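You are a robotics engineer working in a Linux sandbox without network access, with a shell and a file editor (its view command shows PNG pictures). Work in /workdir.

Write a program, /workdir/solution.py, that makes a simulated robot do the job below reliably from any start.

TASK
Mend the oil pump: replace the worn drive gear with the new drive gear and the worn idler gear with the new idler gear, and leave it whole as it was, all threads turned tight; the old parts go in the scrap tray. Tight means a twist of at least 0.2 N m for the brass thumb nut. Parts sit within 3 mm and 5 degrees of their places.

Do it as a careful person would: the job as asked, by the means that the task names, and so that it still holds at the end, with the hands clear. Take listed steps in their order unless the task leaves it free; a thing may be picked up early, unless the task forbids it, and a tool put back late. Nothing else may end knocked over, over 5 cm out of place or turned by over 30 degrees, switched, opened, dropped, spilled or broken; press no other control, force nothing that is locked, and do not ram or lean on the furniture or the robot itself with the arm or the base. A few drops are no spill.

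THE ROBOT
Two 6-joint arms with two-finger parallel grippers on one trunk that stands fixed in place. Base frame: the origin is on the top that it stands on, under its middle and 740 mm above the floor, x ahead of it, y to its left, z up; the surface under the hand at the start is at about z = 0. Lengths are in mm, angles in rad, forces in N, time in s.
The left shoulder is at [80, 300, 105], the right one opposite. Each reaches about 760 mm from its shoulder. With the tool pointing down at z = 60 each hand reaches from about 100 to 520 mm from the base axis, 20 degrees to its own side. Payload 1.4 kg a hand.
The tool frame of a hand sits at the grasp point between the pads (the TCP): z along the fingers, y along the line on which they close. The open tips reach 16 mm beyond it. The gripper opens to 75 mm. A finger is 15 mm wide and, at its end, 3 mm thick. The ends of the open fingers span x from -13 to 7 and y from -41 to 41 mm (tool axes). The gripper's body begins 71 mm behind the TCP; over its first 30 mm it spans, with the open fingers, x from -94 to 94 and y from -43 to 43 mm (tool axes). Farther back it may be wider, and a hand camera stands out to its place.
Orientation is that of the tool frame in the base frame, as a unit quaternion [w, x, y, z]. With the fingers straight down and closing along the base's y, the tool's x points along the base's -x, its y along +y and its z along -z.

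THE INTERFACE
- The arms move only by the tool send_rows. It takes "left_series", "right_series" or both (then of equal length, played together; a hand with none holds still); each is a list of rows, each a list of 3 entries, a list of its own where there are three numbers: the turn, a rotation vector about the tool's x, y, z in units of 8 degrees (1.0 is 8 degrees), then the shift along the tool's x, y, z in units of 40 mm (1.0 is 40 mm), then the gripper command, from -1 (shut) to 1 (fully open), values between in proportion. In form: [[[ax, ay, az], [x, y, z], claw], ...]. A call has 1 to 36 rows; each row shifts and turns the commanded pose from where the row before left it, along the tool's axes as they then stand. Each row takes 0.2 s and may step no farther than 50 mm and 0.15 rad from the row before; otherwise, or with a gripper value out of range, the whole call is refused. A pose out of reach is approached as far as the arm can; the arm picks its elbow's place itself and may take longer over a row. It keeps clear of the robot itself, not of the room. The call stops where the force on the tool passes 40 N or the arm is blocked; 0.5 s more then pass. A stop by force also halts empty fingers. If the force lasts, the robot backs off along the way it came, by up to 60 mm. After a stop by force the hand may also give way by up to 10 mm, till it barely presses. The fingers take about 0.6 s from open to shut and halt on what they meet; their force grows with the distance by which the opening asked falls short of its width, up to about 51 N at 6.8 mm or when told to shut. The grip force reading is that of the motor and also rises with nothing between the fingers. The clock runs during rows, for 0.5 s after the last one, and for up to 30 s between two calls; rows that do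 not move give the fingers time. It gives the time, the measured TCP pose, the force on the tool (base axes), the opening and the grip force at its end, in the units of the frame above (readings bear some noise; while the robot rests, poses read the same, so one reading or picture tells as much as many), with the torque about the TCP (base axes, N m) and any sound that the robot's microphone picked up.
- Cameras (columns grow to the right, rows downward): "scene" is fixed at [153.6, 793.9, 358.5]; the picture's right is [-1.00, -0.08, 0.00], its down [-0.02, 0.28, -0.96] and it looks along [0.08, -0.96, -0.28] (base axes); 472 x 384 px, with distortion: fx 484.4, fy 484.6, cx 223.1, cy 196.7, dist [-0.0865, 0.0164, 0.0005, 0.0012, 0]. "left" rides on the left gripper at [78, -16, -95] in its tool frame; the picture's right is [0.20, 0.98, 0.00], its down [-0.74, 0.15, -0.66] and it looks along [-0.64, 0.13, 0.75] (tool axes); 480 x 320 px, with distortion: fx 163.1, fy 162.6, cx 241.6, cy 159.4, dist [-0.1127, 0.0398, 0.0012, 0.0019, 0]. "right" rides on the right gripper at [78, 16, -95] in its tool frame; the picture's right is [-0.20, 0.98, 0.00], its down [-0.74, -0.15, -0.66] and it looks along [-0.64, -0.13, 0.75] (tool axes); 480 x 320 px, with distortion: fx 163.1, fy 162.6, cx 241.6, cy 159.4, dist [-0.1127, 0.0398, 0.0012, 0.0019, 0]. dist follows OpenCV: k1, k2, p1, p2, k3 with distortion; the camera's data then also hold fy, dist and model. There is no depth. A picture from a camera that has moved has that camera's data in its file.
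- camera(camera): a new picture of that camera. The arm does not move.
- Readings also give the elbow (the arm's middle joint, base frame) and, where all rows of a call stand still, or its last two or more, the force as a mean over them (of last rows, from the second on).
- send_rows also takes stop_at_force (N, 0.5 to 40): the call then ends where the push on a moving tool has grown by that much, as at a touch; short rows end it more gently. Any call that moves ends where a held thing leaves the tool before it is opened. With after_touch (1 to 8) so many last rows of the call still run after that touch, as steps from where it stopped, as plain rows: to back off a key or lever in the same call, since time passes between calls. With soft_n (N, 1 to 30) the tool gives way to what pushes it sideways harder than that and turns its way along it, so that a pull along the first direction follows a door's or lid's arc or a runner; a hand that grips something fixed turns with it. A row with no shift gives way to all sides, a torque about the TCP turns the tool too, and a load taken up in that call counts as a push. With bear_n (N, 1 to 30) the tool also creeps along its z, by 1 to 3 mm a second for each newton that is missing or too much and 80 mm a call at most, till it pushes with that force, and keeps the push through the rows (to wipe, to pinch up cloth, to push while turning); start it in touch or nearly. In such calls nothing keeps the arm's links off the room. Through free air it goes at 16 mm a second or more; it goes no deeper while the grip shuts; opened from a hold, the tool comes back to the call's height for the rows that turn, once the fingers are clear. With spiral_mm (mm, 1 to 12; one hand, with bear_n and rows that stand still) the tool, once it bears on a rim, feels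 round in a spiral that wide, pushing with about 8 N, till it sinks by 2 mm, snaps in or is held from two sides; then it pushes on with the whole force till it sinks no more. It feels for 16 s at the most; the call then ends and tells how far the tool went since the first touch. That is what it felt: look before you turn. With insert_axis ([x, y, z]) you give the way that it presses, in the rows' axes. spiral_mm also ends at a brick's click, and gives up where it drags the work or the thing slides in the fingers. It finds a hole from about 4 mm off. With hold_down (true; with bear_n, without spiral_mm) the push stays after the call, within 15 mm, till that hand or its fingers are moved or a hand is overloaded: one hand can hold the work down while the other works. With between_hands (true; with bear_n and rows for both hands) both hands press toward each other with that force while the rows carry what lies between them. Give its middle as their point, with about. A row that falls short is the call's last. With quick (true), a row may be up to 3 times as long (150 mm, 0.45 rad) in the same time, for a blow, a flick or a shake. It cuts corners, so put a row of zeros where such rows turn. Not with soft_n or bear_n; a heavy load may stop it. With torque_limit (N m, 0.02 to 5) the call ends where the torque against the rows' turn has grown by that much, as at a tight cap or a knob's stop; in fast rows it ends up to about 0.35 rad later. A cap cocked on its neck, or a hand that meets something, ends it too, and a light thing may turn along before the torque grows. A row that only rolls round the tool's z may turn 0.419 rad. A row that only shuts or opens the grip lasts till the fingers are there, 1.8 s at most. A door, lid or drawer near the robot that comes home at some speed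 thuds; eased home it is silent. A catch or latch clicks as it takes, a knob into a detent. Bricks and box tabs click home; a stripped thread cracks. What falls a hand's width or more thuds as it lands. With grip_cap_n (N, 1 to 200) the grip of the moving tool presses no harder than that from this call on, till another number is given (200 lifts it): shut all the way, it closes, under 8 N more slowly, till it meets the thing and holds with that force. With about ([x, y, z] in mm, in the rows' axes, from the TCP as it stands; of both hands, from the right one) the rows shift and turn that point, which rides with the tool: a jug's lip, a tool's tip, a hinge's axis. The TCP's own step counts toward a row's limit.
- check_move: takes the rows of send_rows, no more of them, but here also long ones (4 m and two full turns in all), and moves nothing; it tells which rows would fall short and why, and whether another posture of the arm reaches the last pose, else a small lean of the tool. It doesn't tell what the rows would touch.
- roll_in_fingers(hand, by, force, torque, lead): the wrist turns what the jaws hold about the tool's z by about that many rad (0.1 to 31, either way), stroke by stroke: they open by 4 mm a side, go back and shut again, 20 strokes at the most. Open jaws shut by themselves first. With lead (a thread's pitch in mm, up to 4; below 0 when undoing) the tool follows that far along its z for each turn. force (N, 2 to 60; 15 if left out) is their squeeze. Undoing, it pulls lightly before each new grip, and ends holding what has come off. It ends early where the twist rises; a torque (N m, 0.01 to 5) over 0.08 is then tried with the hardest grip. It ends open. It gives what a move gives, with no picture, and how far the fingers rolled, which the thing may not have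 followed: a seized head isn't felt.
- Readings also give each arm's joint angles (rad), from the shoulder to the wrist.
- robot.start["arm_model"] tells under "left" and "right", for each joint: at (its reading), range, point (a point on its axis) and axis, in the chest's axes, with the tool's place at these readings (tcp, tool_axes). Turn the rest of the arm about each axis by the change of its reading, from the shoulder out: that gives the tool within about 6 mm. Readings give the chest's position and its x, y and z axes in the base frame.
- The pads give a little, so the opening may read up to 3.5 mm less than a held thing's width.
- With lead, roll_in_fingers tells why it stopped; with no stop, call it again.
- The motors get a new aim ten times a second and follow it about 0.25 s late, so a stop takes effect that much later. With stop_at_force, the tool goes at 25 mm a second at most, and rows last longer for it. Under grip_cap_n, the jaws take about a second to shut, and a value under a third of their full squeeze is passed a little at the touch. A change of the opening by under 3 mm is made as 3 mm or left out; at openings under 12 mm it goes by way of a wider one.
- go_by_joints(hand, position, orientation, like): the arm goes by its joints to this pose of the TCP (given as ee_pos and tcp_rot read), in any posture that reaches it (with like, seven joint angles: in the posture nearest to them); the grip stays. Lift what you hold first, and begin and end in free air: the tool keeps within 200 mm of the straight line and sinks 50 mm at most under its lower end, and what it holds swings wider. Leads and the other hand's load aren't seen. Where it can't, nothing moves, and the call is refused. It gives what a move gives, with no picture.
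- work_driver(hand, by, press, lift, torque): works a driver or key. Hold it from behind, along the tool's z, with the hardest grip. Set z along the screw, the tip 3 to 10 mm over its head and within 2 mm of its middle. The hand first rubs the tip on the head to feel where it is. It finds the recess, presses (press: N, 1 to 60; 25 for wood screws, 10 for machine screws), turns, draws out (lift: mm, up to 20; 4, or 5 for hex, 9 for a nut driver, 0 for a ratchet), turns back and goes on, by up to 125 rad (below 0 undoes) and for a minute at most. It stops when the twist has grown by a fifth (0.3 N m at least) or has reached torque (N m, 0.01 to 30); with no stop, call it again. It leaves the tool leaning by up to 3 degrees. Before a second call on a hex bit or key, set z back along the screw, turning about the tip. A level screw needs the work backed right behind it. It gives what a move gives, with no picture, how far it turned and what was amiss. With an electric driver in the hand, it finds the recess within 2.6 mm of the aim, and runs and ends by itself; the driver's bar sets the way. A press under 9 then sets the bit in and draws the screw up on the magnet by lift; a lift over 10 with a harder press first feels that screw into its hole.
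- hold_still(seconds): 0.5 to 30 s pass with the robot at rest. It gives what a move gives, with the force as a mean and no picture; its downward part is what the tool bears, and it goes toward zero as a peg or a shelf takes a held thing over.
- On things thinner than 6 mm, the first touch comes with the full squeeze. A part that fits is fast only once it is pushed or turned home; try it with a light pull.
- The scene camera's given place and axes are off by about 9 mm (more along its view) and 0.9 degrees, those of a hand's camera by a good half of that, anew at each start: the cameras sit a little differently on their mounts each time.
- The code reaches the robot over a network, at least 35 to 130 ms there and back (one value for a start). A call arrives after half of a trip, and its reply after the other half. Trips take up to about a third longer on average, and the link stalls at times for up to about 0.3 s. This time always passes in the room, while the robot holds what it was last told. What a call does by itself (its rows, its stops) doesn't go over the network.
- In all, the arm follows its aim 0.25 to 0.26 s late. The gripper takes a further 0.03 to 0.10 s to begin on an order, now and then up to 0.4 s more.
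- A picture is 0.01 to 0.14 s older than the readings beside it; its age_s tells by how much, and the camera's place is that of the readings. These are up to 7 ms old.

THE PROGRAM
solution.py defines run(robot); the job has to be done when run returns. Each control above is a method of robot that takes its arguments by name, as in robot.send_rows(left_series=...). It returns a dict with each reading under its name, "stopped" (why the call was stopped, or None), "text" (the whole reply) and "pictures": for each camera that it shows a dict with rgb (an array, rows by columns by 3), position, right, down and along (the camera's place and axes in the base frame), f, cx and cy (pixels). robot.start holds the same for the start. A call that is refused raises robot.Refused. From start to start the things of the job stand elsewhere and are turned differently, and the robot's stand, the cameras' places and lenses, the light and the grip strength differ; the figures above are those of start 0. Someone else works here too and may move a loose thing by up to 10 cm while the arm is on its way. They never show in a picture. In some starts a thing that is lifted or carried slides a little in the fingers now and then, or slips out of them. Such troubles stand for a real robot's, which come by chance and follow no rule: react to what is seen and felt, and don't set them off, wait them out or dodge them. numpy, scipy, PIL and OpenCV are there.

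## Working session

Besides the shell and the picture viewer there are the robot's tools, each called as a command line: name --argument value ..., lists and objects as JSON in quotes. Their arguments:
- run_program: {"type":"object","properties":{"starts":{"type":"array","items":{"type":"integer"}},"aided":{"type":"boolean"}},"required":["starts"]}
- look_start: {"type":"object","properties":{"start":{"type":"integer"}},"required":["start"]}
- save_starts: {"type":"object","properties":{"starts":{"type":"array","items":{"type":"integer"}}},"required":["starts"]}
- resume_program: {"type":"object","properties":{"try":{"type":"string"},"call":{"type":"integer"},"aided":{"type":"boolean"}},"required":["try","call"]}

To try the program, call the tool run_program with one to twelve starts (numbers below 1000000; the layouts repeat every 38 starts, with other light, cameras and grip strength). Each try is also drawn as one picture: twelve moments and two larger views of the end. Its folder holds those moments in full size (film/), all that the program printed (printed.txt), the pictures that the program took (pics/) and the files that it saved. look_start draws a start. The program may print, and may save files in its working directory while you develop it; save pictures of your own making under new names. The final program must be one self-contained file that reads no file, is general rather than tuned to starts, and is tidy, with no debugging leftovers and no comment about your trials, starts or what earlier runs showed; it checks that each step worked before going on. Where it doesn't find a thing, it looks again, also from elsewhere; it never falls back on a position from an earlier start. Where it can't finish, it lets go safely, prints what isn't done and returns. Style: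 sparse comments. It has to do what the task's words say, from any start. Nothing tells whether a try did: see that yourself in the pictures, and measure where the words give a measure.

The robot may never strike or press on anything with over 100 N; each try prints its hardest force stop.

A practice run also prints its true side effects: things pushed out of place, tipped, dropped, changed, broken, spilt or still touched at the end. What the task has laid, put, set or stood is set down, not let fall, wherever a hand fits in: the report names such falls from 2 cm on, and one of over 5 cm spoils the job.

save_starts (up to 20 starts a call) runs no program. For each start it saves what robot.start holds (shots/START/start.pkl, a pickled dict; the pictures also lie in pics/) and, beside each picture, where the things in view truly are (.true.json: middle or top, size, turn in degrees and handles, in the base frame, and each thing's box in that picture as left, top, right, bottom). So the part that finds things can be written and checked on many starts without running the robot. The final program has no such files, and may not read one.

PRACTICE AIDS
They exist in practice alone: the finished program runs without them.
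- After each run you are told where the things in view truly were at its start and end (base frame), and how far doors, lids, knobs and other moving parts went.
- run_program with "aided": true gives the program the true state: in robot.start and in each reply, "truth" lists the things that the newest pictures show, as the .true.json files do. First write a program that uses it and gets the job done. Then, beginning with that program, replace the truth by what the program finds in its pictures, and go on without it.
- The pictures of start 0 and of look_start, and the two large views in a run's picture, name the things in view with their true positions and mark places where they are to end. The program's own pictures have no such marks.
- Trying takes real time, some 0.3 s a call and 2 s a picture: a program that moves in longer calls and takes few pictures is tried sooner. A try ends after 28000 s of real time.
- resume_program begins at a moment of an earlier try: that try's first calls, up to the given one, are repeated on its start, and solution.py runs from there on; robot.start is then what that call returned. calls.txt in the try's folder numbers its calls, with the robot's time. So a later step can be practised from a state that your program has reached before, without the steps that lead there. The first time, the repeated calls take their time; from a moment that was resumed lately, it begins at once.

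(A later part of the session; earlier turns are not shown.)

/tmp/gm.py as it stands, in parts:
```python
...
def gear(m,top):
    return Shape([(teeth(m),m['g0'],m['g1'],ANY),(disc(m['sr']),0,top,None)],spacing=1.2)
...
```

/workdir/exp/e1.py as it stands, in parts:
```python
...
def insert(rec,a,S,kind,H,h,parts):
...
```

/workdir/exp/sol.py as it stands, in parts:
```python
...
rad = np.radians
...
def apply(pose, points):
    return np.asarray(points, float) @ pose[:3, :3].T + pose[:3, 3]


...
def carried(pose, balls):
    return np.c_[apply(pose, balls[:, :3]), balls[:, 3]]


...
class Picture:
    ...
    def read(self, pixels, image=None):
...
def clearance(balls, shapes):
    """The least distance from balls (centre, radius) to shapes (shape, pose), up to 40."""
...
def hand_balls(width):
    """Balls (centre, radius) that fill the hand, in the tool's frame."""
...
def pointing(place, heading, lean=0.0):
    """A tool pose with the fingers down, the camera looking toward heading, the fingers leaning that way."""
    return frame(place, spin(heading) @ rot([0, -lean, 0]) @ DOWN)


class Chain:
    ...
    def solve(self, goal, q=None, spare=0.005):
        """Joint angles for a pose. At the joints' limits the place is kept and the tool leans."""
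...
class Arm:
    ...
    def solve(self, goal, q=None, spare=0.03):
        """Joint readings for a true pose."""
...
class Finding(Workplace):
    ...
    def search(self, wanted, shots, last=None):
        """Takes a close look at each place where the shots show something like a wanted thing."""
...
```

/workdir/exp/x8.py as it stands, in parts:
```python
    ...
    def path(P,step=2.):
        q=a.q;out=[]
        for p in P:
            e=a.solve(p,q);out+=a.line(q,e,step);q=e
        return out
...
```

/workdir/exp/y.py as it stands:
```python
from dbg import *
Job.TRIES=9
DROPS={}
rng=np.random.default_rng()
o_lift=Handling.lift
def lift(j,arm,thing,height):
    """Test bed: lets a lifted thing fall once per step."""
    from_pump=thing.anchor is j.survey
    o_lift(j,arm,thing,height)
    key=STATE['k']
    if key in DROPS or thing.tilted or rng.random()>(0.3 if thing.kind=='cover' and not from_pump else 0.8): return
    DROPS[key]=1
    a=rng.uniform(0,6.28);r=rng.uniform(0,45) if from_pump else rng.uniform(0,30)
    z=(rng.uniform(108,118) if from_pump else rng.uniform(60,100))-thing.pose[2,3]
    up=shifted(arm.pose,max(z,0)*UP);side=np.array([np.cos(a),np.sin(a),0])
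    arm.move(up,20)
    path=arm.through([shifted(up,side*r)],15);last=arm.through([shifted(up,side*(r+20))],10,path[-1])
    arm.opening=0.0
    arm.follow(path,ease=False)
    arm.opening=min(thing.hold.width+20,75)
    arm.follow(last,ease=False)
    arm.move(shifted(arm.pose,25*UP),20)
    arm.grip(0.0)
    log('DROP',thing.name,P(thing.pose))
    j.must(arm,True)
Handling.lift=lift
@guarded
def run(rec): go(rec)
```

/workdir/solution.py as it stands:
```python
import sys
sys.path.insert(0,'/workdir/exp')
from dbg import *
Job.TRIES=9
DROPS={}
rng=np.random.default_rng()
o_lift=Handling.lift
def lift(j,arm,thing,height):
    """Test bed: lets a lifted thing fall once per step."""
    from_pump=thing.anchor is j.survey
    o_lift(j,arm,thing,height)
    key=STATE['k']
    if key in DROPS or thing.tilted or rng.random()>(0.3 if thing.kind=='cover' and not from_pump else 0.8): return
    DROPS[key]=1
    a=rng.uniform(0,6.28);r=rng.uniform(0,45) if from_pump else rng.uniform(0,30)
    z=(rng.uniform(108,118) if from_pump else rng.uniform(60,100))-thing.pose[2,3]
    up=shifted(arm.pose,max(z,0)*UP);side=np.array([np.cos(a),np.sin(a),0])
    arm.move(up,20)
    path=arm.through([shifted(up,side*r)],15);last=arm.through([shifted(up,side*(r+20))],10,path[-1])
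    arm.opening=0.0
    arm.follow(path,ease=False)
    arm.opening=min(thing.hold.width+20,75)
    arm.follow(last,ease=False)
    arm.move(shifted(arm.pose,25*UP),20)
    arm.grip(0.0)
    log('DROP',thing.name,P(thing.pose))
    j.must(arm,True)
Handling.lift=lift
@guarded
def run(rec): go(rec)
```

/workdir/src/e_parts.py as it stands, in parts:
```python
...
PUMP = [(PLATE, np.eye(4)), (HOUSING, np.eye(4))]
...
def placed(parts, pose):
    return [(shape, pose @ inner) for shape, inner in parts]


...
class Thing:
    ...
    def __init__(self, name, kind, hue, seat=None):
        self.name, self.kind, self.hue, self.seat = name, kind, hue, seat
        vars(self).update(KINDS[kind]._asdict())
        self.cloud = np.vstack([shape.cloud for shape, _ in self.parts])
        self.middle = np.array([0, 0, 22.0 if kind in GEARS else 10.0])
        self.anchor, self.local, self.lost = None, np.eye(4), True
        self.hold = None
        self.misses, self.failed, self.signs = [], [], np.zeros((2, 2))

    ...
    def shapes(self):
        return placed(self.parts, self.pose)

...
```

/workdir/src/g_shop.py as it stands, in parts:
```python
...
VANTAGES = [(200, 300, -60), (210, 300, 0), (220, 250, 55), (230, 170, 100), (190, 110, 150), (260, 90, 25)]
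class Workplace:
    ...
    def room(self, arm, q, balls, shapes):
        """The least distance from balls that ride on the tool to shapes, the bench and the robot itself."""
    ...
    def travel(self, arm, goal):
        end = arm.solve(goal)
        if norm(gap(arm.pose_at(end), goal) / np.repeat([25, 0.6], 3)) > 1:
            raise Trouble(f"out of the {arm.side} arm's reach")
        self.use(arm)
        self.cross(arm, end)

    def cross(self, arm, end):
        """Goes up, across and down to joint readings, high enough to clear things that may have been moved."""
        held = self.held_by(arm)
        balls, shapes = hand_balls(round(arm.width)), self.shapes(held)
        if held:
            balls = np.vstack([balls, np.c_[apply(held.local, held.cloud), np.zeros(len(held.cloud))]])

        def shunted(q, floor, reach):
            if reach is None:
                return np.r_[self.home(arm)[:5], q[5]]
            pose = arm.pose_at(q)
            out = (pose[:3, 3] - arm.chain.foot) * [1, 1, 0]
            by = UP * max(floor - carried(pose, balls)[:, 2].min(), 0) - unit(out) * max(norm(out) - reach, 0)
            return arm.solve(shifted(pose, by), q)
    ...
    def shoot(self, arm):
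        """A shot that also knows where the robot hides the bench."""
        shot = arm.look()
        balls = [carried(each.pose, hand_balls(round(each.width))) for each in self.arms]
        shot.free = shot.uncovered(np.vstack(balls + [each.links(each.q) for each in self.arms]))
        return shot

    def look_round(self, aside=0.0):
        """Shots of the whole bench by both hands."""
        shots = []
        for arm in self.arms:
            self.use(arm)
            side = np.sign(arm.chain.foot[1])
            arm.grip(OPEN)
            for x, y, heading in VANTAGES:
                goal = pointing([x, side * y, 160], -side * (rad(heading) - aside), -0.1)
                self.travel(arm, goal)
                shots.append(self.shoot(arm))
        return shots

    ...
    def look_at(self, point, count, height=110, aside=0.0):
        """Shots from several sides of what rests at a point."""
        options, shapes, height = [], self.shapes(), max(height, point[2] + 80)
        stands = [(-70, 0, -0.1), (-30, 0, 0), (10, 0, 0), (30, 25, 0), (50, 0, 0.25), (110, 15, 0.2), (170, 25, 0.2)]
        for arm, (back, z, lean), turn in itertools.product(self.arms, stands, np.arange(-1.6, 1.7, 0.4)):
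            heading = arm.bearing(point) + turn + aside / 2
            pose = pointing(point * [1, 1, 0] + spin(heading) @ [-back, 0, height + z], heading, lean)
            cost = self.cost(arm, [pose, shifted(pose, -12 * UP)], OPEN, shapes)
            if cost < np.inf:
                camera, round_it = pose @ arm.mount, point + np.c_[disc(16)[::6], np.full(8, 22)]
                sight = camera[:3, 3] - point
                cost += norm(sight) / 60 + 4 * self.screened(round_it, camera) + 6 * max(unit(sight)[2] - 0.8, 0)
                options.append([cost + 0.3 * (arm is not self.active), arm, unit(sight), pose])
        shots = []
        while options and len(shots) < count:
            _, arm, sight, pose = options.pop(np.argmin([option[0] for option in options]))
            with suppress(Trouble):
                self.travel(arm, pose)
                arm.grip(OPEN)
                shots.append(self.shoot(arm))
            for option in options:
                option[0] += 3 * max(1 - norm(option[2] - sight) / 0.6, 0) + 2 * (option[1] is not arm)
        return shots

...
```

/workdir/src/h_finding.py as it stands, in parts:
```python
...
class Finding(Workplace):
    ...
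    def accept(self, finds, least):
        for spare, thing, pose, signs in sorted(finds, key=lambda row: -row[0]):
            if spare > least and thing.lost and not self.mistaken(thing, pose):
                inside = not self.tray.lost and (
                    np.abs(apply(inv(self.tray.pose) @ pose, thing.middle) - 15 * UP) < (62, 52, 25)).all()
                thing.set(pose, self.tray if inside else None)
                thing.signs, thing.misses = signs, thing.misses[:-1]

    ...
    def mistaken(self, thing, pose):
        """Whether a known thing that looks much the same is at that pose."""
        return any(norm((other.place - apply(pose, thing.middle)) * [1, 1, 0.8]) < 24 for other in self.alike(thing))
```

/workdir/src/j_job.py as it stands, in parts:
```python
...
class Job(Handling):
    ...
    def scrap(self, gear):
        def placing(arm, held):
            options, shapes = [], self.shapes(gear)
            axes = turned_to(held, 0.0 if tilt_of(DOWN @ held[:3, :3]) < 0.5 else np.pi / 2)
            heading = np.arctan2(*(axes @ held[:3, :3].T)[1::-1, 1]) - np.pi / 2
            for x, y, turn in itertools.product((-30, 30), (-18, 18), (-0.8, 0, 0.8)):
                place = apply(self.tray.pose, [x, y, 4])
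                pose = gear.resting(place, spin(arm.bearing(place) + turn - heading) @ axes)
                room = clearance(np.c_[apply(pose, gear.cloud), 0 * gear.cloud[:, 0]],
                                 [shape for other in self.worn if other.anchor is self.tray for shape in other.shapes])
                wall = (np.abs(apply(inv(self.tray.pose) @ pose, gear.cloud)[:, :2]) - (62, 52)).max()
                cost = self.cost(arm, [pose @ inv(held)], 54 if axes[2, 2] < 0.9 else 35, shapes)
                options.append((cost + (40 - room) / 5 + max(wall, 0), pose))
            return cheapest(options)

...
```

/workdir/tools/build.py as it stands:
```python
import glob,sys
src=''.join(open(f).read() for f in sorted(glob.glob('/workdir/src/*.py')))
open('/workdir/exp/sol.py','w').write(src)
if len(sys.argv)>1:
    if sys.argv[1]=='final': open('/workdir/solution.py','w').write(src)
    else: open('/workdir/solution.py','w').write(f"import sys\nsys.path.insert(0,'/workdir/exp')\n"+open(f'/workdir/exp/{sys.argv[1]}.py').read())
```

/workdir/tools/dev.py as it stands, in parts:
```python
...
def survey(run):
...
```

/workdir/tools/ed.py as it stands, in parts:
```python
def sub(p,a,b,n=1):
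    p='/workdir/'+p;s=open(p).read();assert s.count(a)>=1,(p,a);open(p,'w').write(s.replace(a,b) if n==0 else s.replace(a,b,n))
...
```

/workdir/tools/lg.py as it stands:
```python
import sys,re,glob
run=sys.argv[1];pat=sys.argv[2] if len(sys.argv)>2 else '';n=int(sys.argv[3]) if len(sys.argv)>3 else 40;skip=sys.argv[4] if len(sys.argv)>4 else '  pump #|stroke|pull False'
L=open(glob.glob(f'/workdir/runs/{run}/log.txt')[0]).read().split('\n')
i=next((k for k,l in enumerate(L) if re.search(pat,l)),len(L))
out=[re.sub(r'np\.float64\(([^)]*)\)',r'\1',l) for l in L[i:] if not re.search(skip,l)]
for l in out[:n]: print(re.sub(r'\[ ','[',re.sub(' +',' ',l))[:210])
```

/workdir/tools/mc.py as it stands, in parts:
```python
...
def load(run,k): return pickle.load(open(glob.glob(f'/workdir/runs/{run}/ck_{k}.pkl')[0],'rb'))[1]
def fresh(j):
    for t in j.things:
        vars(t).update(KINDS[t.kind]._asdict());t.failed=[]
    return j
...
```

```bash
cd /workdir && for s in 21 24; do echo == $s; grep -v "pump #" runs/040_start$s/log.txt | cut -c1-210 | grep -B6 -A3 "no free way" | head -24; done
```

```text
== 21
[155 365]    SOUND right joints allow a turn about the tool's z of: [3.665, -0.524] | heard: thud
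[156 366]    SOUND right joints allow a turn about the tool's z of: [3.665, -0.524] | heard: thud, thud
[156 366] DROP thumb nut [205.1 -23.7 146.2  -2.7  -3.7   3.7]
[156 366] PRINT Trying to unscrew a thumb nut: the thumb nut slipped out
[216 502]   judge #52 thumb nut [204. -60.   8.] 2 0.2s spare -0.19 [0.36 0.24 0.35] [191. -69.  11.] tilt 1 [-0.35 -0.83 -0.35 -0.83]
[216 502]   judge #52 thumb nut [204. -60.   8.] 11 2.4s spare -0.28 [0.43 0.54 0.18] [191. -67.  13.] tilt 166 [-0.21 -0.19 -0.21 -0.19]
[252 589] PRINT Trying to unscrew a thumb nut: no free way for the right hand
[282 653]   judge #74 thumb nut [268.  44.   8.] 2 0.3s spare -0.69 [0.18 0.11 0.19] [301.  24.  15.] tilt 1 [-0.17 -0.63 -0.17 -0.63]
[282 653]   judge #74 thumb nut [268.  44.   8.] 11 2.7s spare -0.18 [0.26 0.63 0.36] [275.  34.  23.] tilt 87 [-0.11 -0.46 -0.11 -0.46]
[301 698]   judge #80 thumb nut [272.  -4.   8.] 2 0.4s spare -0.82 [0.  0.1 0. ] [294.   2.   8.] tilt 0 [-0.06 -0.26 -0.06 -0.26]
[301 698]   judge #80 thumb nut [272.  -4.   8.] 11 3.6s spare -0.24 [0.26 0.57 0.26] [268. -12.  24.] tilt 75 [ 0.   -0.45  0.   -0.45]
[310 717]   judge #83 thumb nut [192.  40.   8.] 2 0.2s spare -0.50 [0.17 0.11 0.05] [191.  35.  13.] tilt 1 [-0.78 -1.45 -0.78 -1.45]
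[310 717]   judge #83 thumb nut [192.  40.   8.] 11 3.0s spare -0.18 [0.2  0.48 0.59] [197.  34.  10.] tilt 91 [-0.09 -0.47 -0.09 -0.47]
[328 769] PRINT Trying to unscrew a thumb nut: no free way for the right hand
[404 944] PRINT Trying to unscrew a thumb nut: no free way for the right hand
[434 1007]   judge #124 thumb nut [264.  56.   8.] 2 0.2s spare -0.42 [0.28 0.11 0.25] [278.  36.  27.] tilt 1 [-0.55 -0.76 -0.55 -0.76]
[434 1007]   judge #124 thumb nut [264.  56.   8.] 11 2.9s spare -0.11 [0.38 0.7  0.39] [275.  33.  25.] tilt 87 [ 0.04 -0.34  0.04 -0.34]
[453 1053]   judge #130 thumb nut [272.  -4.   8.] 2 0.2s spare -0.82 [0.  0.1 0. ] [298.  10.   8.] tilt 1 [-0.06 -0.18 -0.06 -0.18]
[453 1053]   judge #130 thumb nut [272.  -4.   8.] 11 2.6s spare -0.26 [0.25 0.53 0.24] [268. -12.  26.] tilt 73 [-0.02 -0.43 -0.02 -0.43]
[462 1071]   judge #133 thumb nut [192.  40.   8.] 2 0.2s spare -0.41 [0.3  0.17 0.25] [206.  33.  26.] tilt 0 [-0.09 -0.36 -0.09 -0.36]
[462 1071]   judge #133 thumb nut [192.  40.   8.] 11 2.4s spare -0.19 [0.15 0.47 0.61] [197.  33.  11.] tilt 90 [-0.12 -0.47 -0.12 -0.47]
[480 1124] PRINT Trying to unscrew a thumb nut: no free way for the right hand
[510 1185]   judge #149 thumb nut [272.  40.   8.] 2 0.2s spare -0.35 [0.21 0.08 0.17] [264.  34.  18.] tilt 1 [-0.52 -0.95 -0.52 -0.95]
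[510 1185]   judge #149 thumb nut [272.  40.   8.] 11 5.6s spare -0.24 [0.36 0.48 0.25] [266.  34.  24.] tilt 75 [-0.27 -0.72 -0.27 -0.72]
== 24
[267 581]   held #67 0.08 0.06 0.12 0.13 [-1.6  0.1 53.6] d [0. 0. 0. 0. 0. 0.] at [236.7 -31.5  73.5   0.1   0.1   0.3] w 11.1 T[221.0, -33.0] z73.0 y-90.0 t0
[271 587]    SOUND right joints allow a turn about the tool's z of: [2.793, -1.571] | heard: thud, thud
[272 588] DROP worn drive gear [221.  -77.6 145.6  -6.5  -9.6   0.7]
[272 588] PRINT Trying to scrap the worn drive gear: the worn drive gear slipped out
[301 639]   judge #76 worn drive gear [ 96. -28.   0.] 1 0.9s spare -0.47 [0.06 0.07 0.08] [104. -12.  19.] tilt 1 [-0.42 -0.37 -0.34 -0.25]
[301 639]   judge #76 worn drive gear [ 96. -28.   0.] 12 13.3s spare -0.48 [0.14 0.18 0.24] [ 97. -26.  16.] tilt 76 [-0.54 -0.69 -0.29 -0.38]
[344 751] PRINT Trying to scrap the worn drive gear: no free way for the left hand
[405 887]   judge #107 worn drive gear [ 96. -28.   0.] 1 0.4s spare -0.43 [0.09 0.03 0.07] [ 91. -18.  22.] tilt 3 [-0.28 -0.41 -0.21 -0.26]
[405 887]   judge #107 worn drive gear [ 96. -28.   0.] 12 10.5s spare -0.49 [0.22 0.14 0.2 ] [ 96. -27.  22.] tilt 75 [-0.43 -0.47 -0.18 -0.37]
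[409 907] PRINT Trying to scrap the worn drive gear: no free way for the left hand
[452 998] PRINT Trying to scrap the worn drive gear: no free way for the left hand
[486 1066] PRINT Trying to scrap the worn drive gear: no free way for the left hand
[529 1154] PRINT Trying to scrap the worn drive gear: no free way for the left hand
[562 1228]   judge #153 worn drive gear [ 196. -344.    0.] 1 0.4s spare -0.42 [0.08 0.1  0.07] [ 218. -346.   12.] tilt 1 [-0.15 -0.32 -0.27 -0.3 ]
[562 1228]   judge #153 worn drive gear [ 196. -344.    0.] 12 10.4s spare -0.57 [0.22 0.16 0.23] [ 209. -363.   10.] tilt 101 [-0.04 -0.58 -0.15 -0.38]
[584 1288] PRINT Trying to scrap the worn drive gear: no free way for the left hand
[640 1415] PRINT Trying to scrap the worn drive gear: no free way for the left hand
[670 1473]   judge #185 worn drive gear [ 304. -428.    0.] 1 0.4s spare -0.44 [0.05 0.06 0.07] [ 295. -424.   21.] tilt 179 [-0.18 -0.55 -0.18 -0.31]
[670 1473]   judge #185 worn drive gear [ 304. -428.    0.] 12 16.6s spare -0.61 [0.12 0.1  0.31] [ 290. -424.   15.] tilt 86 [-0.25 -0.72 -0.26 -0.52]
[674 1495] PRINT Trying to scrap the worn drive gear: no free way for the left hand
[674 1495] STEP clear the hands
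[677 1502] PRINT Not done: scrap the worn drive gear; scrap the worn idler gear; fit the new drive gear; fit the new idler gear; put the cover on; screw a thumb nut tight; screw a thumb nut tight; see that the 
```

```bash
cd /workdir && for r in runs/03[0-79]_start*; do if [ -f $r/log.txt ] && ! grep -q DROP $r/log.txt; then python3 - $r <<'EOF'
import sys,re
r=sys.argv[1];L=open(r+'/log.txt').read().split('\n')
steps=sum('STEP' in l for l in L)
ev=[]
for k,l in enumerate(L):
    if 'slipped' in l and 'PRINT' in l:
        st=[x for x in L[max(k-3,0):k] if 'STOP' in x]
        at=re.search(r'STOP \w+ \[(.*?)\]',st[-1])[1].split()[:3] if st else ''
        row=re.search(r'row (\d+)',st[-1]) if st else None
        f=next((x for x in L[k:] if 'FOUND' in x),'')
        T=re.search(r"T\[.*?t\d+",f)
        ev.append(f"   {l.split('Trying to')[-1][:70]} at {at} -> {T and T[0]}")
print(r[5:],steps,'steps');[print(e) for e in ev]
EOF
fi; done 2>&1 | cut -c1-190
```

```text
030_start12 2 steps
030_start17 2 steps
031_start0 12 steps
031_start15 12 steps
032_start12 3 steps
032_start3 3 steps
032_start4 7 steps
    scrap the worn idler gear: the worn idler gear slipped out at ['321.4', '-159.1', '123.3'] -> None
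032_start8 9 steps
033_start12 8 steps
033_start25 12 steps
033_start27 12 steps
033_start3 8 steps
    fit the new drive gear: the new drive gear slipped out at ['312.8', '89.7', '165.9'] -> None
033_start4 11 steps
    fit the new drive gear: the new drive gear slipped out at ['384.4', '-65.8', '178.1'] -> None
    screw a thumb nut tight: the thumb nut slipped out at ['265.1', '-111.8', '127.9'] -> None
033_start8 12 steps
034_start12 8 steps
034_start3 12 steps
    scrap the worn idler gear: the worn idler gear slipped out at ['220.9', '-71.2', '111.3'] -> None
    put the cover on: the cover slipped out at ['264.5', '-392.2', '117.5'] -> None
034_start4 7 steps
    scrap the worn idler gear: the worn idler gear slipped out at ['323.7', '-177.7', '182.7'] -> None
037_start11 12 steps
    unscrew a thumb nut: the thumb nut slipped out at ['191.3', '-44.8', '60.8'] -> T[158.0, -125.0] z0.0 y-4.0 t180
    take the cover off: the cover slipped out at ['345.4', '-410.6', '151.'] -> T[369.0, -387.0] z-3.0 y-159.0 t16
037_start13 13 steps
    fit the new idler gear: the new idler gear slipped out at ['240.4', '252.4', '153.2'] -> T[188.0, 352.0] z-16.0 y-20.0 t130
    fit the new idler gear: the new idler gear slipped out at ['202.', '62.4', '72.3'] -> T[220.0, 191.0] z-7.0 y-72.0 t90
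037_start14 13 steps
037_start16 13 steps
037_start28 5 steps
    take the cover off: the cover slipped out at ['276.8', '-192.4', '150.'] -> T[235.0, -164.0] z0.0 y-146.0 t21
037_start7 11 steps
    screw a thumb nut tight: the thumb nut slipped out at ['287.5', '-202.8', '50.1'] -> T[300.0, -197.0] z0.0 y-110.0 t0
039_start11 13 steps
    unscrew a thumb nut: the thumb nut slipped out at ['200.5', '-63.7', '59.3'] -> T[199.0, -69.0] z0.0 y-31.0 t0
039_start19 13 steps
039_start20 12 steps
039_start22 13 steps
039_start28 13 steps
    take the cover off: the cover slipped out at ['131.', '-100.6', '124.4'] -> T[120.0, -100.0] z69.0 y-90.0 t0
    take the cover off: the cover slipped out at ['131.6', '-102.4', '123.6'] -> T[120.0, -100.0] z69.0 y-90.0 t0
039_start7 13 steps
```

```bash
cd /workdir && python3 - <<'EOF'
import sys;sys.path.insert(0,'tools')
from ed import *
sub('src/g_shop.py','''                goal = pointing([x, side * y, 160], -side * (rad(heading) - aside), -0.1)
                self.travel(arm, goal)
                shots.append(self.shoot(arm))
''','''                with suppress(Trouble):
                    self.travel(arm, pointing([x, side * y, 160], -side * (rad(heading) - aside), -0.1))
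                    shots.append(self.shoot(arm))
''')
sub('src/h_finding.py','''            if spare > least and thing.lost and not self.mistaken(thing, pose):
''','''            in_metal = clearance(carried(pose, thing.dots), placed(PUMP[1:], self.survey.pose)) < -7
            if spare > least and thing.lost and not self.mistaken(thing, pose) and not in_metal:
''')
sub('src/e_parts.py','''        self.middle = np.array''','''        self.dots = np.c_[self.cloud, np.zeros(len(self.cloud))]
        self.middle = np.array''')
sub('src/g_shop.py','np.c_[apply(held.local, held.cloud), np.zeros(len(held.cloud))]','carried(held.local, held.dots)')
sub('src/j_job.py','''                room = clearance(np.c_[apply(pose, gear.cloud), 0 * gear.cloud[:, 0]],
''','''                room = clearance(carried(pose, gear.dots),
''')
sub('tools/mc.py',"t.failed=[]","t.failed=[];t.dots=np.c_[t.cloud,0*t.cloud[:,0]]")
EOF
cp exp/y_plain.py exp/y.py; python3 tools/build.py y; cat > /tmp/t8.py <<'EOF'
import sys;sys.path.insert(0,'/workdir/tools')
from mc import *
for run,k in (('040_start21',2),('040_start24',4)):
    j=fresh(load(run,k))
    for aside in (0,0.4,-0.4,0.2):
      for arm in j.arms:
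        side=np.sign(arm.chain.foot[1]);out=[]
        for x,y,h in VANTAGES:
            g=pointing([x, side * y, 160], -side * (rad(h) - aside), -0.1);q=arm.solve(g)
            out.append(round(j.room(arm,q,hand_balls(75),j.shapes())))
        print(run,aside,arm.side,out)
EOF
python3 /tmp/t8.py
```

```text
040_start21 0 left [40, 12, 29, 40, 40, 40]
040_start21 0 right [9, -5, 21, 40, 40, 40]
040_start21 0.4 left [40, 13, 16, 40, 40, 40]
040_start21 0.4 right [5, -7, 2, 40, 40, 40]
040_start21 -0.4 left [20, 10, 40, 40, 40, 40]
040_start21 -0.4 right [-3, -2, 38, 40, 40, 40]
040_start21 0.2 left [40, 10, 19, 40, 40, 40]
040_start21 0.2 right [6, -6, 9, 40, 40, 40]
040_start24 0 left [26, -1, 12, 40, 40, 40]
040_start24 0 right [19, -1, 16, 40, 40, 40]
040_start24 0.4 left [28, 6, 6, 35, 40, 40]
040_start24 0.4 right [18, 1, 4, 39, 40, 40]
040_start24 -0.4 left [16, -3, 40, 40, 40, 40]
040_start24 -0.4 right [8, -2, 40, 40, 40, 40]
040_start24 0.2 left [27, -1, 5, 40, 40, 40]
040_start24 0.2 right [18, -3, 7, 40, 40, 40]
```

```bash
cd /workdir && sed -i 's/^VANTAGES = .*/VANTAGES = [(215, 305, -60), (230, 300, 0), (230, 245, 55), (230, 170, 100), (190, 110, 150), (260, 90, 25)]/' src/g_shop.py && python3 tools/build.py y && python3 /tmp/t8.py
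```

```text
040_start21 0 left [40, 20, 33, 40, 40, 40]
040_start21 0 right [24, 3, 26, 40, 40, 40]
040_start21 0.4 left [40, 21, 21, 40, 40, 40]
040_start21 0.4 right [22, 2, 6, 40, 40, 40]
040_start21 -0.4 left [25, 19, 40, 40, 40, 40]
040_start21 -0.4 right [3, 7, 40, 40, 40, 40]
040_start21 0.2 left [40, 18, 24, 40, 40, 40]
040_start21 0.2 right [22, 2, 13, 40, 40, 40]
040_start24 0 left [40, 8, 17, 40, 40, 40]
040_start24 0 right [33, 8, 20, 40, 40, 40]
040_start24 0.4 left [40, 15, 11, 35, 40, 40]
040_start24 0.4 right [31, 10, 9, 39, 40, 40]
040_start24 -0.4 left [21, 6, 40, 40, 40, 40]
040_start24 -0.4 right [14, 6, 40, 40, 40, 40]
040_start24 0.2 left [40, 8, 10, 40, 40, 40]
040_start24 0.2 right [31, 6, 11, 40, 40, 40]
```

run_program --starts '[23,26,29,30,32,33,36]' --aided true

```text
start 23: the program ran to its end; ended at 917 s after 451 calls; force stops 0; side effects: none; picture: runs/041_start23/film.png
truly, at the start (base frame, mm): new drive gear middle [267.0, 282.0, 34.0], turned 121.0 degrees; new idler gear middle [181.0, -211.0, 25.0], turned 18.0 degrees; pump cover middle [270.0, -100.0, 79.0], turned -90.0 degrees; brass thumb nut middle [270.0, -38.0, 95.0], turned -90.0 degrees; brass thumb nut middle [270.0, -162.0, 95.0], turned -90.0 degrees; worn drive gear middle [270.0, -84.0, 69.0], turned -90.0 degrees; scrap tray top [319.0, -327.0, 4.0], turned -92.0 degrees; scrap tray middle [319.0, -327.0, 15.0], turned -92.0 degrees; leaflet middle [534.0, -71.0, 133.0], turned -81.0 degrees
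truly, at the end (base frame, mm): new drive gear middle [270.0, -84.0, 69.0], turned 19.0 degrees; new idler gear middle [270.0, -116.0, 60.0], turned 143.0 degrees; pump cover middle [270.0, -100.0, 79.0], turned -90.0 degrees; brass thumb nut middle [270.0, -38.0, 95.0], turned 18.0 degrees; worn drive gear middle [306.0, -297.0, 38.0], turned 178.0 degrees; worn idler gear middle [340.0, -358.0, 29.0], turned -42.0 degrees; scrap tray top [319.0, -327.0, 4.0], turned -92.0 degrees; scrap tray middle [319.0, -327.0, 15.0], turned -92.0 degrees; exhaust valve box middle [10.0, -500.0, 14.0], turned -96.0 degrees
The pump is mended.
sim 917.1 calls 451 pics 96 cpu 30

start 26: the program ran to its end; ended at 961 s after 469 calls; force stops 0; side effects: none; picture: runs/041_start26/film.png
truly, at the start (base frame, mm): new drive gear middle [314.0, -76.0, 34.0], turned 87.0 degrees; new idler gear middle [301.0, 241.0, 25.0], turned 110.0 degrees; pump cover middle [220.0, -150.0, 79.0], turned -90.0 degrees; brass thumb nut middle [220.0, -88.0, 95.0], turned -90.0 degrees; brass thumb nut middle [220.0, -212.0, 95.0], turned -90.0 degrees; worn drive gear middle [220.0, -134.0, 69.0], turned -90.0 degrees; scrap tray top [367.0, -460.0, 4.0], turned -107.0 degrees; scrap tray middle [367.0, -460.0, 15.0], turned -107.0 degrees; leaflet middle [488.0, -107.0, 133.0], turned -103.0 degrees; exhaust valve box middle [-40.0, -550.0, 14.0], turned -96.0 degrees
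truly, at the end (base frame, mm): new drive gear middle [220.0, -134.0, 69.0], turned 126.0 degrees; new idler gear middle [220.0, -166.0, 60.0], turned 74.0 degrees; pump cover middle [220.0, -150.0, 79.0], turned -90.0 degrees; brass thumb nut middle [220.0, -88.0, 95.0], turned 177.0 degrees; brass thumb nut middle [220.0, -212.0, 95.0], turned 36.0 degrees; worn drive gear middle [357.0, -427.0, 38.0], turned 112.0 degrees; worn idler gear middle [375.0, -495.0, 29.0], turned -104.0 degrees; scrap tray top [367.0, -460.0, 4.0], turned -107.0 degrees; scrap tray middle [367.0, -460.0, 15.0], turned -107.0 degrees; exhaust valve box middle [-40.0, -550.0, 14.0], turned -96.0 degrees; leaflet middle [488.0, -107.0, 133.0], turned -103.0 degrees
Trying to find the pump, the tray and the new gears: the right arm was stopped: out of reach
The pump is mended.
sim 960.5 calls 469 pics 101 cpu 33

start 29: the program ran to its end; ended at 911 s after 488 calls; force stops 0; side effects: none; picture: runs/041_start29/film.png
truly, at the start (base frame, mm): new drive gear middle [326.0, 13.0, 34.0], turned -105.0 degrees; new idler gear middle [124.0, -33.0, 25.0], turned 140.0 degrees; pump cover middle [220.0, 50.0, 79.0], turned -90.0 degrees; brass thumb nut middle [220.0, 112.0, 95.0], turned -90.0 degrees; brass thumb nut middle [220.0, -12.0, 95.0], turned -90.0 degrees; worn drive gear middle [220.0, 66.0, 69.0], turned -90.0 degrees; scrap tray top [281.0, -210.0, 4.0], turned -92.0 degrees; scrap tray middle [281.0, -210.0, 15.0], turned -92.0 degrees; leaflet middle [529.0, 171.0, 133.0], turned -73.0 degrees
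truly, at the end (base frame, mm): new drive gear middle [220.0, 66.0, 69.0], turned -125.0 degrees; pump cover middle [220.0, 50.0, 79.0], turned -90.0 degrees; brass thumb nut middle [220.0, 112.0, 95.0], turned 48.0 degrees; brass thumb nut middle [153.0, -121.0, 8.0], turned -38.0 degrees; worn drive gear middle [263.0, -240.0, 38.0], turned -116.0 degrees; worn idler gear middle [302.0, -180.0, 29.0], turned 0.0 degrees; scrap tray top [281.0, -210.0, 4.0], turned -92.0 degrees; exhaust valve box middle [-40.0, -350.0, 14.0], turned -96.0 degrees; scrap tray middle [281.0, -210.0, 15.0], turned -92.0 degrees; leaflet middle [529.0, 171.0, 133.0], turned -73.0 degrees
Trying to screw a thumb nut tight: the thumb nut is not where it was
Trying to screw a thumb nut tight: the left arm was stopped: out of reach
Trying to screw a thumb nut tight: the left arm was stopped: out of reach
Trying to screw a thumb nut tight: the left arm was stopped: out of reach
Trying to screw a thumb nut tight: the left arm was stopped: out of reach
Trying to screw a thumb nut tight: the left arm was stopped: out of reach
Trying to screw a thumb nut tight: the left arm was stopped: stopped in row 8 (left hand): the held thing left the tool; the commanded pose is now the measured one
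Trying to screw a thumb nut tight: the left arm was stopped: out of reach
Not done: screw a thumb nut tight; screw a thumb nut tight; see that the pump is whole
sim 910.9 calls 488 pics 112 cpu 32

start 30: the program ran to its end; ended at 951 s after 473 calls; force stops 0; side effects: none; picture: runs/041_start30/film.png
truly, at the start (base frame, mm): new drive gear middle [310.0, 248.0, 34.0], turned 1.0 degrees; new idler gear middle [228.0, 222.0, 25.0], turned 102.0 degrees; pump cover middle [270.0, -100.0, 79.0], turned -90.0 degrees; brass thumb nut middle [270.0, -38.0, 95.0], turned -90.0 degrees; brass thumb nut middle [270.0, -162.0, 95.0], turned -90.0 degrees; worn drive gear middle [270.0, -84.0, 69.0], turned -90.0 degrees; scrap tray middle [238.0, -315.0, 15.0], turned -85.0 degrees; leaflet middle [514.0, -1.0, 133.0], turned -94.0 degrees
truly, at the end (base frame, mm): new drive gear middle [270.0, -84.0, 69.0], turned -53.0 degrees; new idler gear middle [270.0, -116.0, 60.0], turned 107.0 degrees; pump cover middle [270.0, -100.0, 79.0], turned -90.0 degrees; brass thumb nut middle [270.0, -38.0, 95.0], turned -8.0 degrees; brass thumb nut middle [270.0, -162.0, 95.0], turned 12.0 degrees; worn drive gear middle [221.0, -287.0, 38.0], turned -129.0 degrees; worn idler gear middle [256.0, -343.0, 29.0], turned -39.0 degrees; scrap tray top [238.0, -315.0, 4.0], turned -85.0 degrees; scrap tray middle [238.0, -315.0, 15.0], turned -85.0 degrees; exhaust valve box middle [10.0, -500.0, 14.0], turned -96.0 degrees
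Trying to screw a thumb nut tight: the nut does not come tight
The pump is mended.
sim 951.0 calls 473 pics 98 cpu 31

start 32: the program ran to its end; ended at 1592 s after 786 calls; force stops 0; side effects: none; picture: runs/041_start32/film.png
truly, at the start (base frame, mm): new drive gear middle [158.0, 193.0, 34.0], turned 39.0 degrees; new idler gear middle [94.0, 11.0, 25.0], turned -41.0 degrees; pump cover middle [220.0, 0.0, 79.0], turned -90.0 degrees; brass thumb nut middle [220.0, 62.0, 95.0], turned -90.0 degrees; brass thumb nut middle [220.0, -62.0, 95.0], turned -90.0 degrees; worn drive gear middle [220.0, 16.0, 69.0], turned -90.0 degrees; scrap tray top [241.0, -330.0, 4.0], turned -105.0 degrees; scrap tray middle [241.0, -330.0, 15.0], turned -105.0 degrees; leaflet middle [527.0, -113.0, 133.0], turned -78.0 degrees
truly, at the end (base frame, mm): new drive gear middle [220.0, 16.0, 69.0], turned 90.0 degrees; pump cover middle [221.0, 0.0, 79.0], turned -90.0 degrees; brass thumb nut middle [220.0, 62.0, 95.0], turned -82.0 degrees; brass thumb nut middle [220.0, -62.0, 95.0], turned -159.0 degrees; worn drive gear middle [221.0, -357.0, 38.0], turned -151.0 degrees; worn idler gear middle [266.0, -307.0, 29.0], turned -3.0 degrees; scrap tray top [241.0, -330.0, 4.0], turned -105.0 degrees; scrap tray middle [241.0, -330.0, 15.0], turned -105.0 degrees; exhaust valve box middle [-40.0, -400.0, 14.0], turned -96.0 degrees
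Trying to screw a thumb nut tight: the thumb nut slipped out
Trying to screw a thumb nut tight: the left arm was stopped: out of reach
Trying to screw a thumb nut tight: the thumb nut is not where it was
Trying to screw a thumb nut tight: the nut does not take the thread
Trying to screw a thumb nut tight: the thumb nut slipped out
Trying to see that the pump is whole: the thumb nut is not down in its place
Trying to see that the pump is whole: the thumb nut is not down in its place
Trying to see that the pump is whole: the thumb nut is not down in its place
Trying to see that the pump is whole: the thumb nut is not down in its place
Trying to see that the pump is whole: the thumb nut is not down in its place
Trying to see that the pump is whole: the thumb nut is not down in its place
Trying to see that the pump is whole: the thumb nut is not down in its place
Trying to see that the pump is whole: the thumb nut is not down in its place
Not done: see that the pump is whole
sim 1592.0 calls 786 pics 182 cpu 75

start 33: the program ran to its end; ended at 1022 s after 497 calls; force stops 0; side effects: none; picture: runs/041_start33/film.png
truly, at the start (base frame, mm): new drive gear middle [301.0, 92.0, 34.0], turned -43.0 degrees; new idler gear middle [308.0, 406.0, 25.0], turned 12.0 degrees; pump cover middle [170.0, 50.0, 79.0], turned -90.0 degrees; brass thumb nut middle [170.0, 112.0, 95.0], turned -90.0 degrees; brass thumb nut middle [170.0, -12.0, 95.0], turned -90.0 degrees; worn drive gear middle [170.0, 66.0, 69.0], turned -90.0 degrees; scrap tray middle [287.0, -156.0, 15.0], turned -113.0 degrees; leaflet middle [536.0, -13.0, 133.0], turned -87.0 degrees
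truly, at the end (base frame, mm): new drive gear middle [170.0, 66.0, 69.0], turned -89.0 degrees; pump cover middle [170.0, 51.0, 79.0], turned -90.0 degrees; brass thumb nut middle [170.0, 112.0, 95.0], turned 61.0 degrees; brass thumb nut middle [170.0, -12.0, 95.0], turned -5.0 degrees; worn drive gear middle [318.0, -198.0, 22.0], turned -44.0 degrees; worn idler gear middle [258.0, -173.0, 23.0], turned -7.0 degrees; exhaust valve box middle [-90.0, -350.0, 14.0], turned -96.0 degrees; scrap tray middle [287.0, -156.0, 15.0], turned -113.0 degrees
Trying to take the cover off: the cover slipped out
Trying to scrap the worn idler gear: the worn idler gear slipped out
The pump is mended.
sim 1022.4 calls 497 pics 112 cpu 58

start 36: the program ran to its end; ended at 1004 s after 486 calls; force stops 0; side effects: none; picture: runs/041_start36/film.png
truly, at the start (base frame, mm): new drive gear middle [330.0, 86.0, 34.0], turned -150.0 degrees; new idler gear middle [433.0, 229.0, 25.0], turned -177.0 degrees; pump cover middle [220.0, -50.0, 79.0], turned -90.0 degrees; brass thumb nut middle [220.0, 12.0, 95.0], turned -90.0 degrees; brass thumb nut middle [220.0, -112.0, 95.0], turned -90.0 degrees; worn drive gear middle [220.0, -34.0, 69.0], turned -90.0 degrees; scrap tray top [221.0, -382.0, 4.0], turned -104.0 degrees; scrap tray middle [221.0, -382.0, 15.0], turned -104.0 degrees; leaflet middle [450.0, -173.0, 133.0], turned -91.0 degrees; exhaust valve box middle [-40.0, -450.0, 14.0], turned -96.0 degrees
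truly, at the end (base frame, mm): new drive gear middle [220.0, -34.0, 69.0], turned 90.0 degrees; pump cover middle [220.0, -49.0, 79.0], turned -90.0 degrees; brass thumb nut middle [220.0, 12.0, 95.0], turned -28.0 degrees; brass thumb nut middle [220.0, -112.0, 95.0], turned 15.0 degrees; worn drive gear middle [189.0, -439.0, 31.0], turned 112.0 degrees; worn idler gear middle [245.0, -361.0, 29.0], turned 134.0 degrees; scrap tray top [221.0, -383.0, 4.0], turned -104.0 degrees; scrap tray middle [221.0, -383.0, 15.0], turned -104.0 degrees; exhaust valve box middle [-40.0, -450.0, 14.0], turned -96.0 degrees; leaflet middle [450.0, -173.0, 133.0], turned -91.0 degrees
Trying to scrap the worn drive gear: the worn drive gear is not where it was
The pump is mended.
sim 1004.4 calls 486 pics 105 cpu 55
```

```bash
cd /workdir; python3 tools/lg.py 041_start29 "STEP screw" 70 "strokes" | cut -c1-330
```

```text
[323 603] STEP screw a thumb nut tight
[323 603] choose thumb nut ('left', 5.89, 0.0, 27.0, 0, 0) 0.4s
[326 609] sight #80 thumb nut 0.08 [335.7 162.9 -3. 0.2 -0.2 -72.6] d [0. 0. 0.] T[402.0, 104.0] z0.0 y-51.0 t0
[326 609] PRINT Trying to screw a thumb nut tight: the thumb nut is not where it was
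[349 651] judge #87 thumb nut [404. 120. 0.] 2 0.2s spare 0.44 [0.95 0.94 0.94] [403. 118. 4.] tilt 3 [1.21 0.5 1.21 0.5 ]
[349 651] FOUND [('thumb nut', array([403., 118., 4.]), 3, 'NoneType', 'T[402.0, 104.0] z0.0 y-51.0 t0')]
[349 651] choose thumb nut ('left', 5.11, 0.0, 27.0, 0, 0) 0.5s
[352 656] sight #88 thumb nut 0.97 [401.4 118.1 -5.2 2.6 -1.1 -0.1] d [-1.5 -0.4 0.8] T[402.0, 104.0] z0.0 y-51.0 t0
[355 658] sight #89 thumb nut 0.97 [400.8 118.3 -4.7 2.5 -1.1 -0. ] d [-0.6 0.2 0.4] T[402.0, 104.0] z0.0 y-51.0 t0
[357 660] sight #90 thumb nut 0.97 [399.3 118.9 -3.2 2.5 -1. -0. ] d [-1.5 0.5 1.5] T[402.0, 104.0] z0.0 y-51.0 t0
[358 662] closed thumb nut 26.8 [0.3 -0.3 -0.9]
[360 664] held #91 0.92 [-0.8 -0.3 18.4] d [-0.4 0.1 -0.2 -0. 0.2 0. ] at [399. 120.2 31. 2.9 -1.3 -0.1] w 26.8 T[401.0, 105.0] z34.0 y-51.0 t0
[362 670] pump #92 0.74 [-1.4 0.3 1.8 0. -0.4 0. ]
[362 670] held #92 0.85 [-0.9 -0.2 18.7] d [-0.1 0.1 0.3 0. 0.4 0. ] at [220.6 121.3 119.8 -0.4 0.2 116.8] w 26.8 T[220.0, 113.0] z120.0 y66.0 t3
[365 673] pump #93 0.75 [0.1 0.2 0.1 0.1 -0.1 0.1]
[365 673] held #93 0.85 [-0.8 -0.1 18.8] d [0. 0.1 0.1 -0. 0.1 0. ] at [220.5 121.1 107.5 0. -0.3 116.8] w 26.8 T[221.0, 113.0] z107.0 y66.0 t3
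[369 678] press [-0.7 -0.3 6.1 0.1 0.1 114. ] [-0.4 2.6 7.5]
[371 686] press [-0.8 -0.6 7.6 0. 0.3 -91.6] [0.3 1. -10.8]
[371 686] pull False 113.5 [0.3 1. -10.8]
[372 686] stroke end 0.0 [0.7 1. -4.3] grip 58.3 26.8 z 94.3 T[220.0, 112.0] z94.0 y-139.0 t0
[374 694] stroke end 0.08 [0.1 -1.4 1.1] grip 34.9 26.5 z 93.6 T[220.0, 112.0] z94.0 y23.0 t0
[376 701] stroke end 0.05 [-0.5 -3.1 1. ] grip 45.6 27.0 z 92.9 T[220.0, 112.0] z93.0 y-174.0 t0
[378 709] stroke end 0.03 [-1.3 -3.4 1.2] grip 35.6 26.8 z 92.1 T[220.0, 112.0] z92.0 y-14.0 t0
[380 716] stroke end 0.05 [-0.4 -1.8 3.2] grip 38.7 26.5 z 91.4 T[220.0, 112.0] z91.0 y147.0 t0
[382 724] stroke end 0.07 [-0.7 -2.8 1.2] grip 36.2 26.8 z 90.7 T[220.0, 112.0] z91.0 y-47.0 t0
[384 732] stroke end 0.04 [-3. -3. 2.2] grip 38.8 26.5 z 90.0 T[220.0, 112.0] z90.0 y118.0 t0
[386 739] stroke end 0.01 [-2.3 -2.6 1.6] grip 35.1 26.5 z 89.3 T[220.0, 112.0] z89.0 y-67.0 t0
[388 747] stroke end 0.04 [-1.5 -0.8 0.2] grip 44.7 27.0 z 88.6 T[220.0, 112.0] z89.0 y94.0 t0
[390 754] stroke end 0.02 [-1.8 -2.4 1. ] grip 39.1 26.8 z 87.8 T[220.0, 112.0] z88.0 y-90.0 t0
[392 762] stroke end 0.07 [-2.7 -2.3 0.6] grip 35.6 26.5 z 87.2 T[220.0, 112.0] z87.0 y83.0 t0
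[394 770] stroke end 0.32 [-2.4 -4. 3.1] grip 35.0 26.5 z 87.2 T[220.0, 112.0] z87.0 y50.0 t0
[396 772] STOP left [220.2 119.5 107.8 -0.9 -1.3 -96.1] [0.5 0.2 -0.1] [-0.01, -0.01, -0.03] left hand out of reach, approached as far as the arm can: row 1 (row 1: the arm can't take that pose from this postur
[396 772] PRINT Trying to screw a thumb nut tight: the left arm was stopped: out of reach
[401 778] pump #94 0.79 [-1.2 0.2 -1.3 0.2 0.2 -0.2]
[404 780] pump #95 0.80 [0.1 -0.1 -0.1 0. -0.1 0. ]
[406 782] pump #96 0.81 [0.1 -0.5 0.1 -0. -0.1 -0. ]
[407 784] closed thumb nut 26.2 [0.6 -0.2 -0.5]
[407 784] stroke end -0.01 [-1.1 0.3 -0.4] grip 59.0 26.2 z 87.2 T[220.0, 112.0] z87.0 y50.0 t0
[409 791] stroke end 0.21 [-2.4 -4.1 2.1] grip 35.6 27.0 z 87.2 T[220.0, 112.0] z87.0 y50.0 t0
[411 793] STOP left [218.9 119.3 107.1 -0.5 -1.1 -75.6] [1. 0.3 -0.6] [0.01, 0.02, -0.06] left hand out of reach, approached as far as the arm can: row 1 (row 1: the arm can't take that pose from this posture; 
[411 793] PRINT Trying to screw a thumb nut tight: the left arm was stopped: out of reach
[416 799] pump #97 0.83 [-0.1 0.6 -0. 0. -0. 0.1]
[419 802] pump #98 0.80 [0.4 -0.1 0.1 -0. -0.1 0.1]
[421 804] pump #99 0.80 [0.3 -0.4 -0.2 0. -0. -0. ]
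[422 805] closed thumb nut 26.2 [-0.3 -0.6 -0.2]
[422 805] stroke end 0.02 [0.1 0.3 -0.1] grip 59.2 26.2 z 87.2 T[220.0, 112.0] z87.0 y50.0 t0
[424 812] stroke end 0.25 [-1.4 -4.5 1.6] grip 35.8 27.0 z 87.2 T[220.0, 112.0] z87.0 y50.0 t0
[426 814] STOP left [220. 119.9 107.4 -0.4 -1.3 -61.5] [0.1 -0.6 0.6] [-0.02, -0.02, -0.04] left hand out of reach, approached as far as the arm can: row 1 (row 1: the arm can't take that pose from this posture
[426 814] PRINT Trying to screw a thumb nut tight: the left arm was stopped: out of reach
[431 820] pump #100 0.81 [-0.6 0.5 0.2 -0. 0.1 0. ]
[434 823] pump #101 0.78 [0.2 0. -0. 0. -0. 0. ]
[436 825] pump #102 0.81 [0.1 0. -0.1 0. -0. -0. ]
[437 826] closed thumb nut 26.2 [-0.4 -0.3 1.6]
[437 826] stroke end 0.03 [-0.5 1. 0. ] grip 59.1 26.2 z 87.2 T[220.0, 112.0] z87.0 y50.0 t0
[439 834] stroke end 0.26 [-1.2 -4.1 1.4] grip 37.6 27.0 z 87.2 T[220.0, 112.0] z87.0 y49.0 t0
[441 836] STOP left [219.7 120.2 107.4 -0.5 -1.1 -72.8] [-0.7 0.9 -0.3] [-0.03, -0.01, 0.0] left hand out of reach, approached as far as the arm can: row 1 (row 1: the arm can't take that pose from this posture
[441 836] PRINT Trying to screw a thumb nut tight: the left arm was stopped: out of reach
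[446 842] pump #103 0.81 [-0.3 0.2 -0. -0. 0.1 0. ]
[449 844] pump #104 0.82 [0.3 0. -0. 0. -0. 0. ]
[451 846] pump #105 0.81 [0.1 -0.7 0.2 -0.1 -0.1 -0.1]
[452 848] closed thumb nut 26.2 [0.1 -0.8 -0.2]
[452 848] stroke end -0.06 [-1.1 1.2 0. ] grip 59.0 26.2 z 87.2 T[220.0, 112.0] z87.0 y49.0 t0
[454 855] stroke end 0.27 [-2.2 -3.8 1.8] grip 36.4 27.0 z 87.2 T[220.0, 112.0] z87.0 y49.0 t0
[456 857] STOP left [219.7 119.7 107.6 -0.4 -1.1 -67.7] [-0.1 0.5 0.3] [0.0, -0.01, -0.02] left hand out of reach, approached as far as the arm can: row 1 (row 1: the arm can't take that pose from this posture;
[456 857] PRINT Trying to screw a thumb nut tight: the left arm was stopped: out of reach
[461 863] pump #106 0.80 [-0.8 -0. -0.1 0. 0.1 -0.1]
[464 866] pump #107 0.81 [0.3 0.3 0.1 0. -0.1 0.1]
[466 868] pump #108 0.80 [0.4 -0.2 -0.2 0. -0. 0. ]
[467 869] closed thumb nut 26.2 [-0.3 -0.4 -0.2]
[467 869] stroke end -0.03 [-1.3 1. -0.6] grip 59.2 26.2 z 87.2 T[220.0, 112.0] z87.0 y49.0 t0
```

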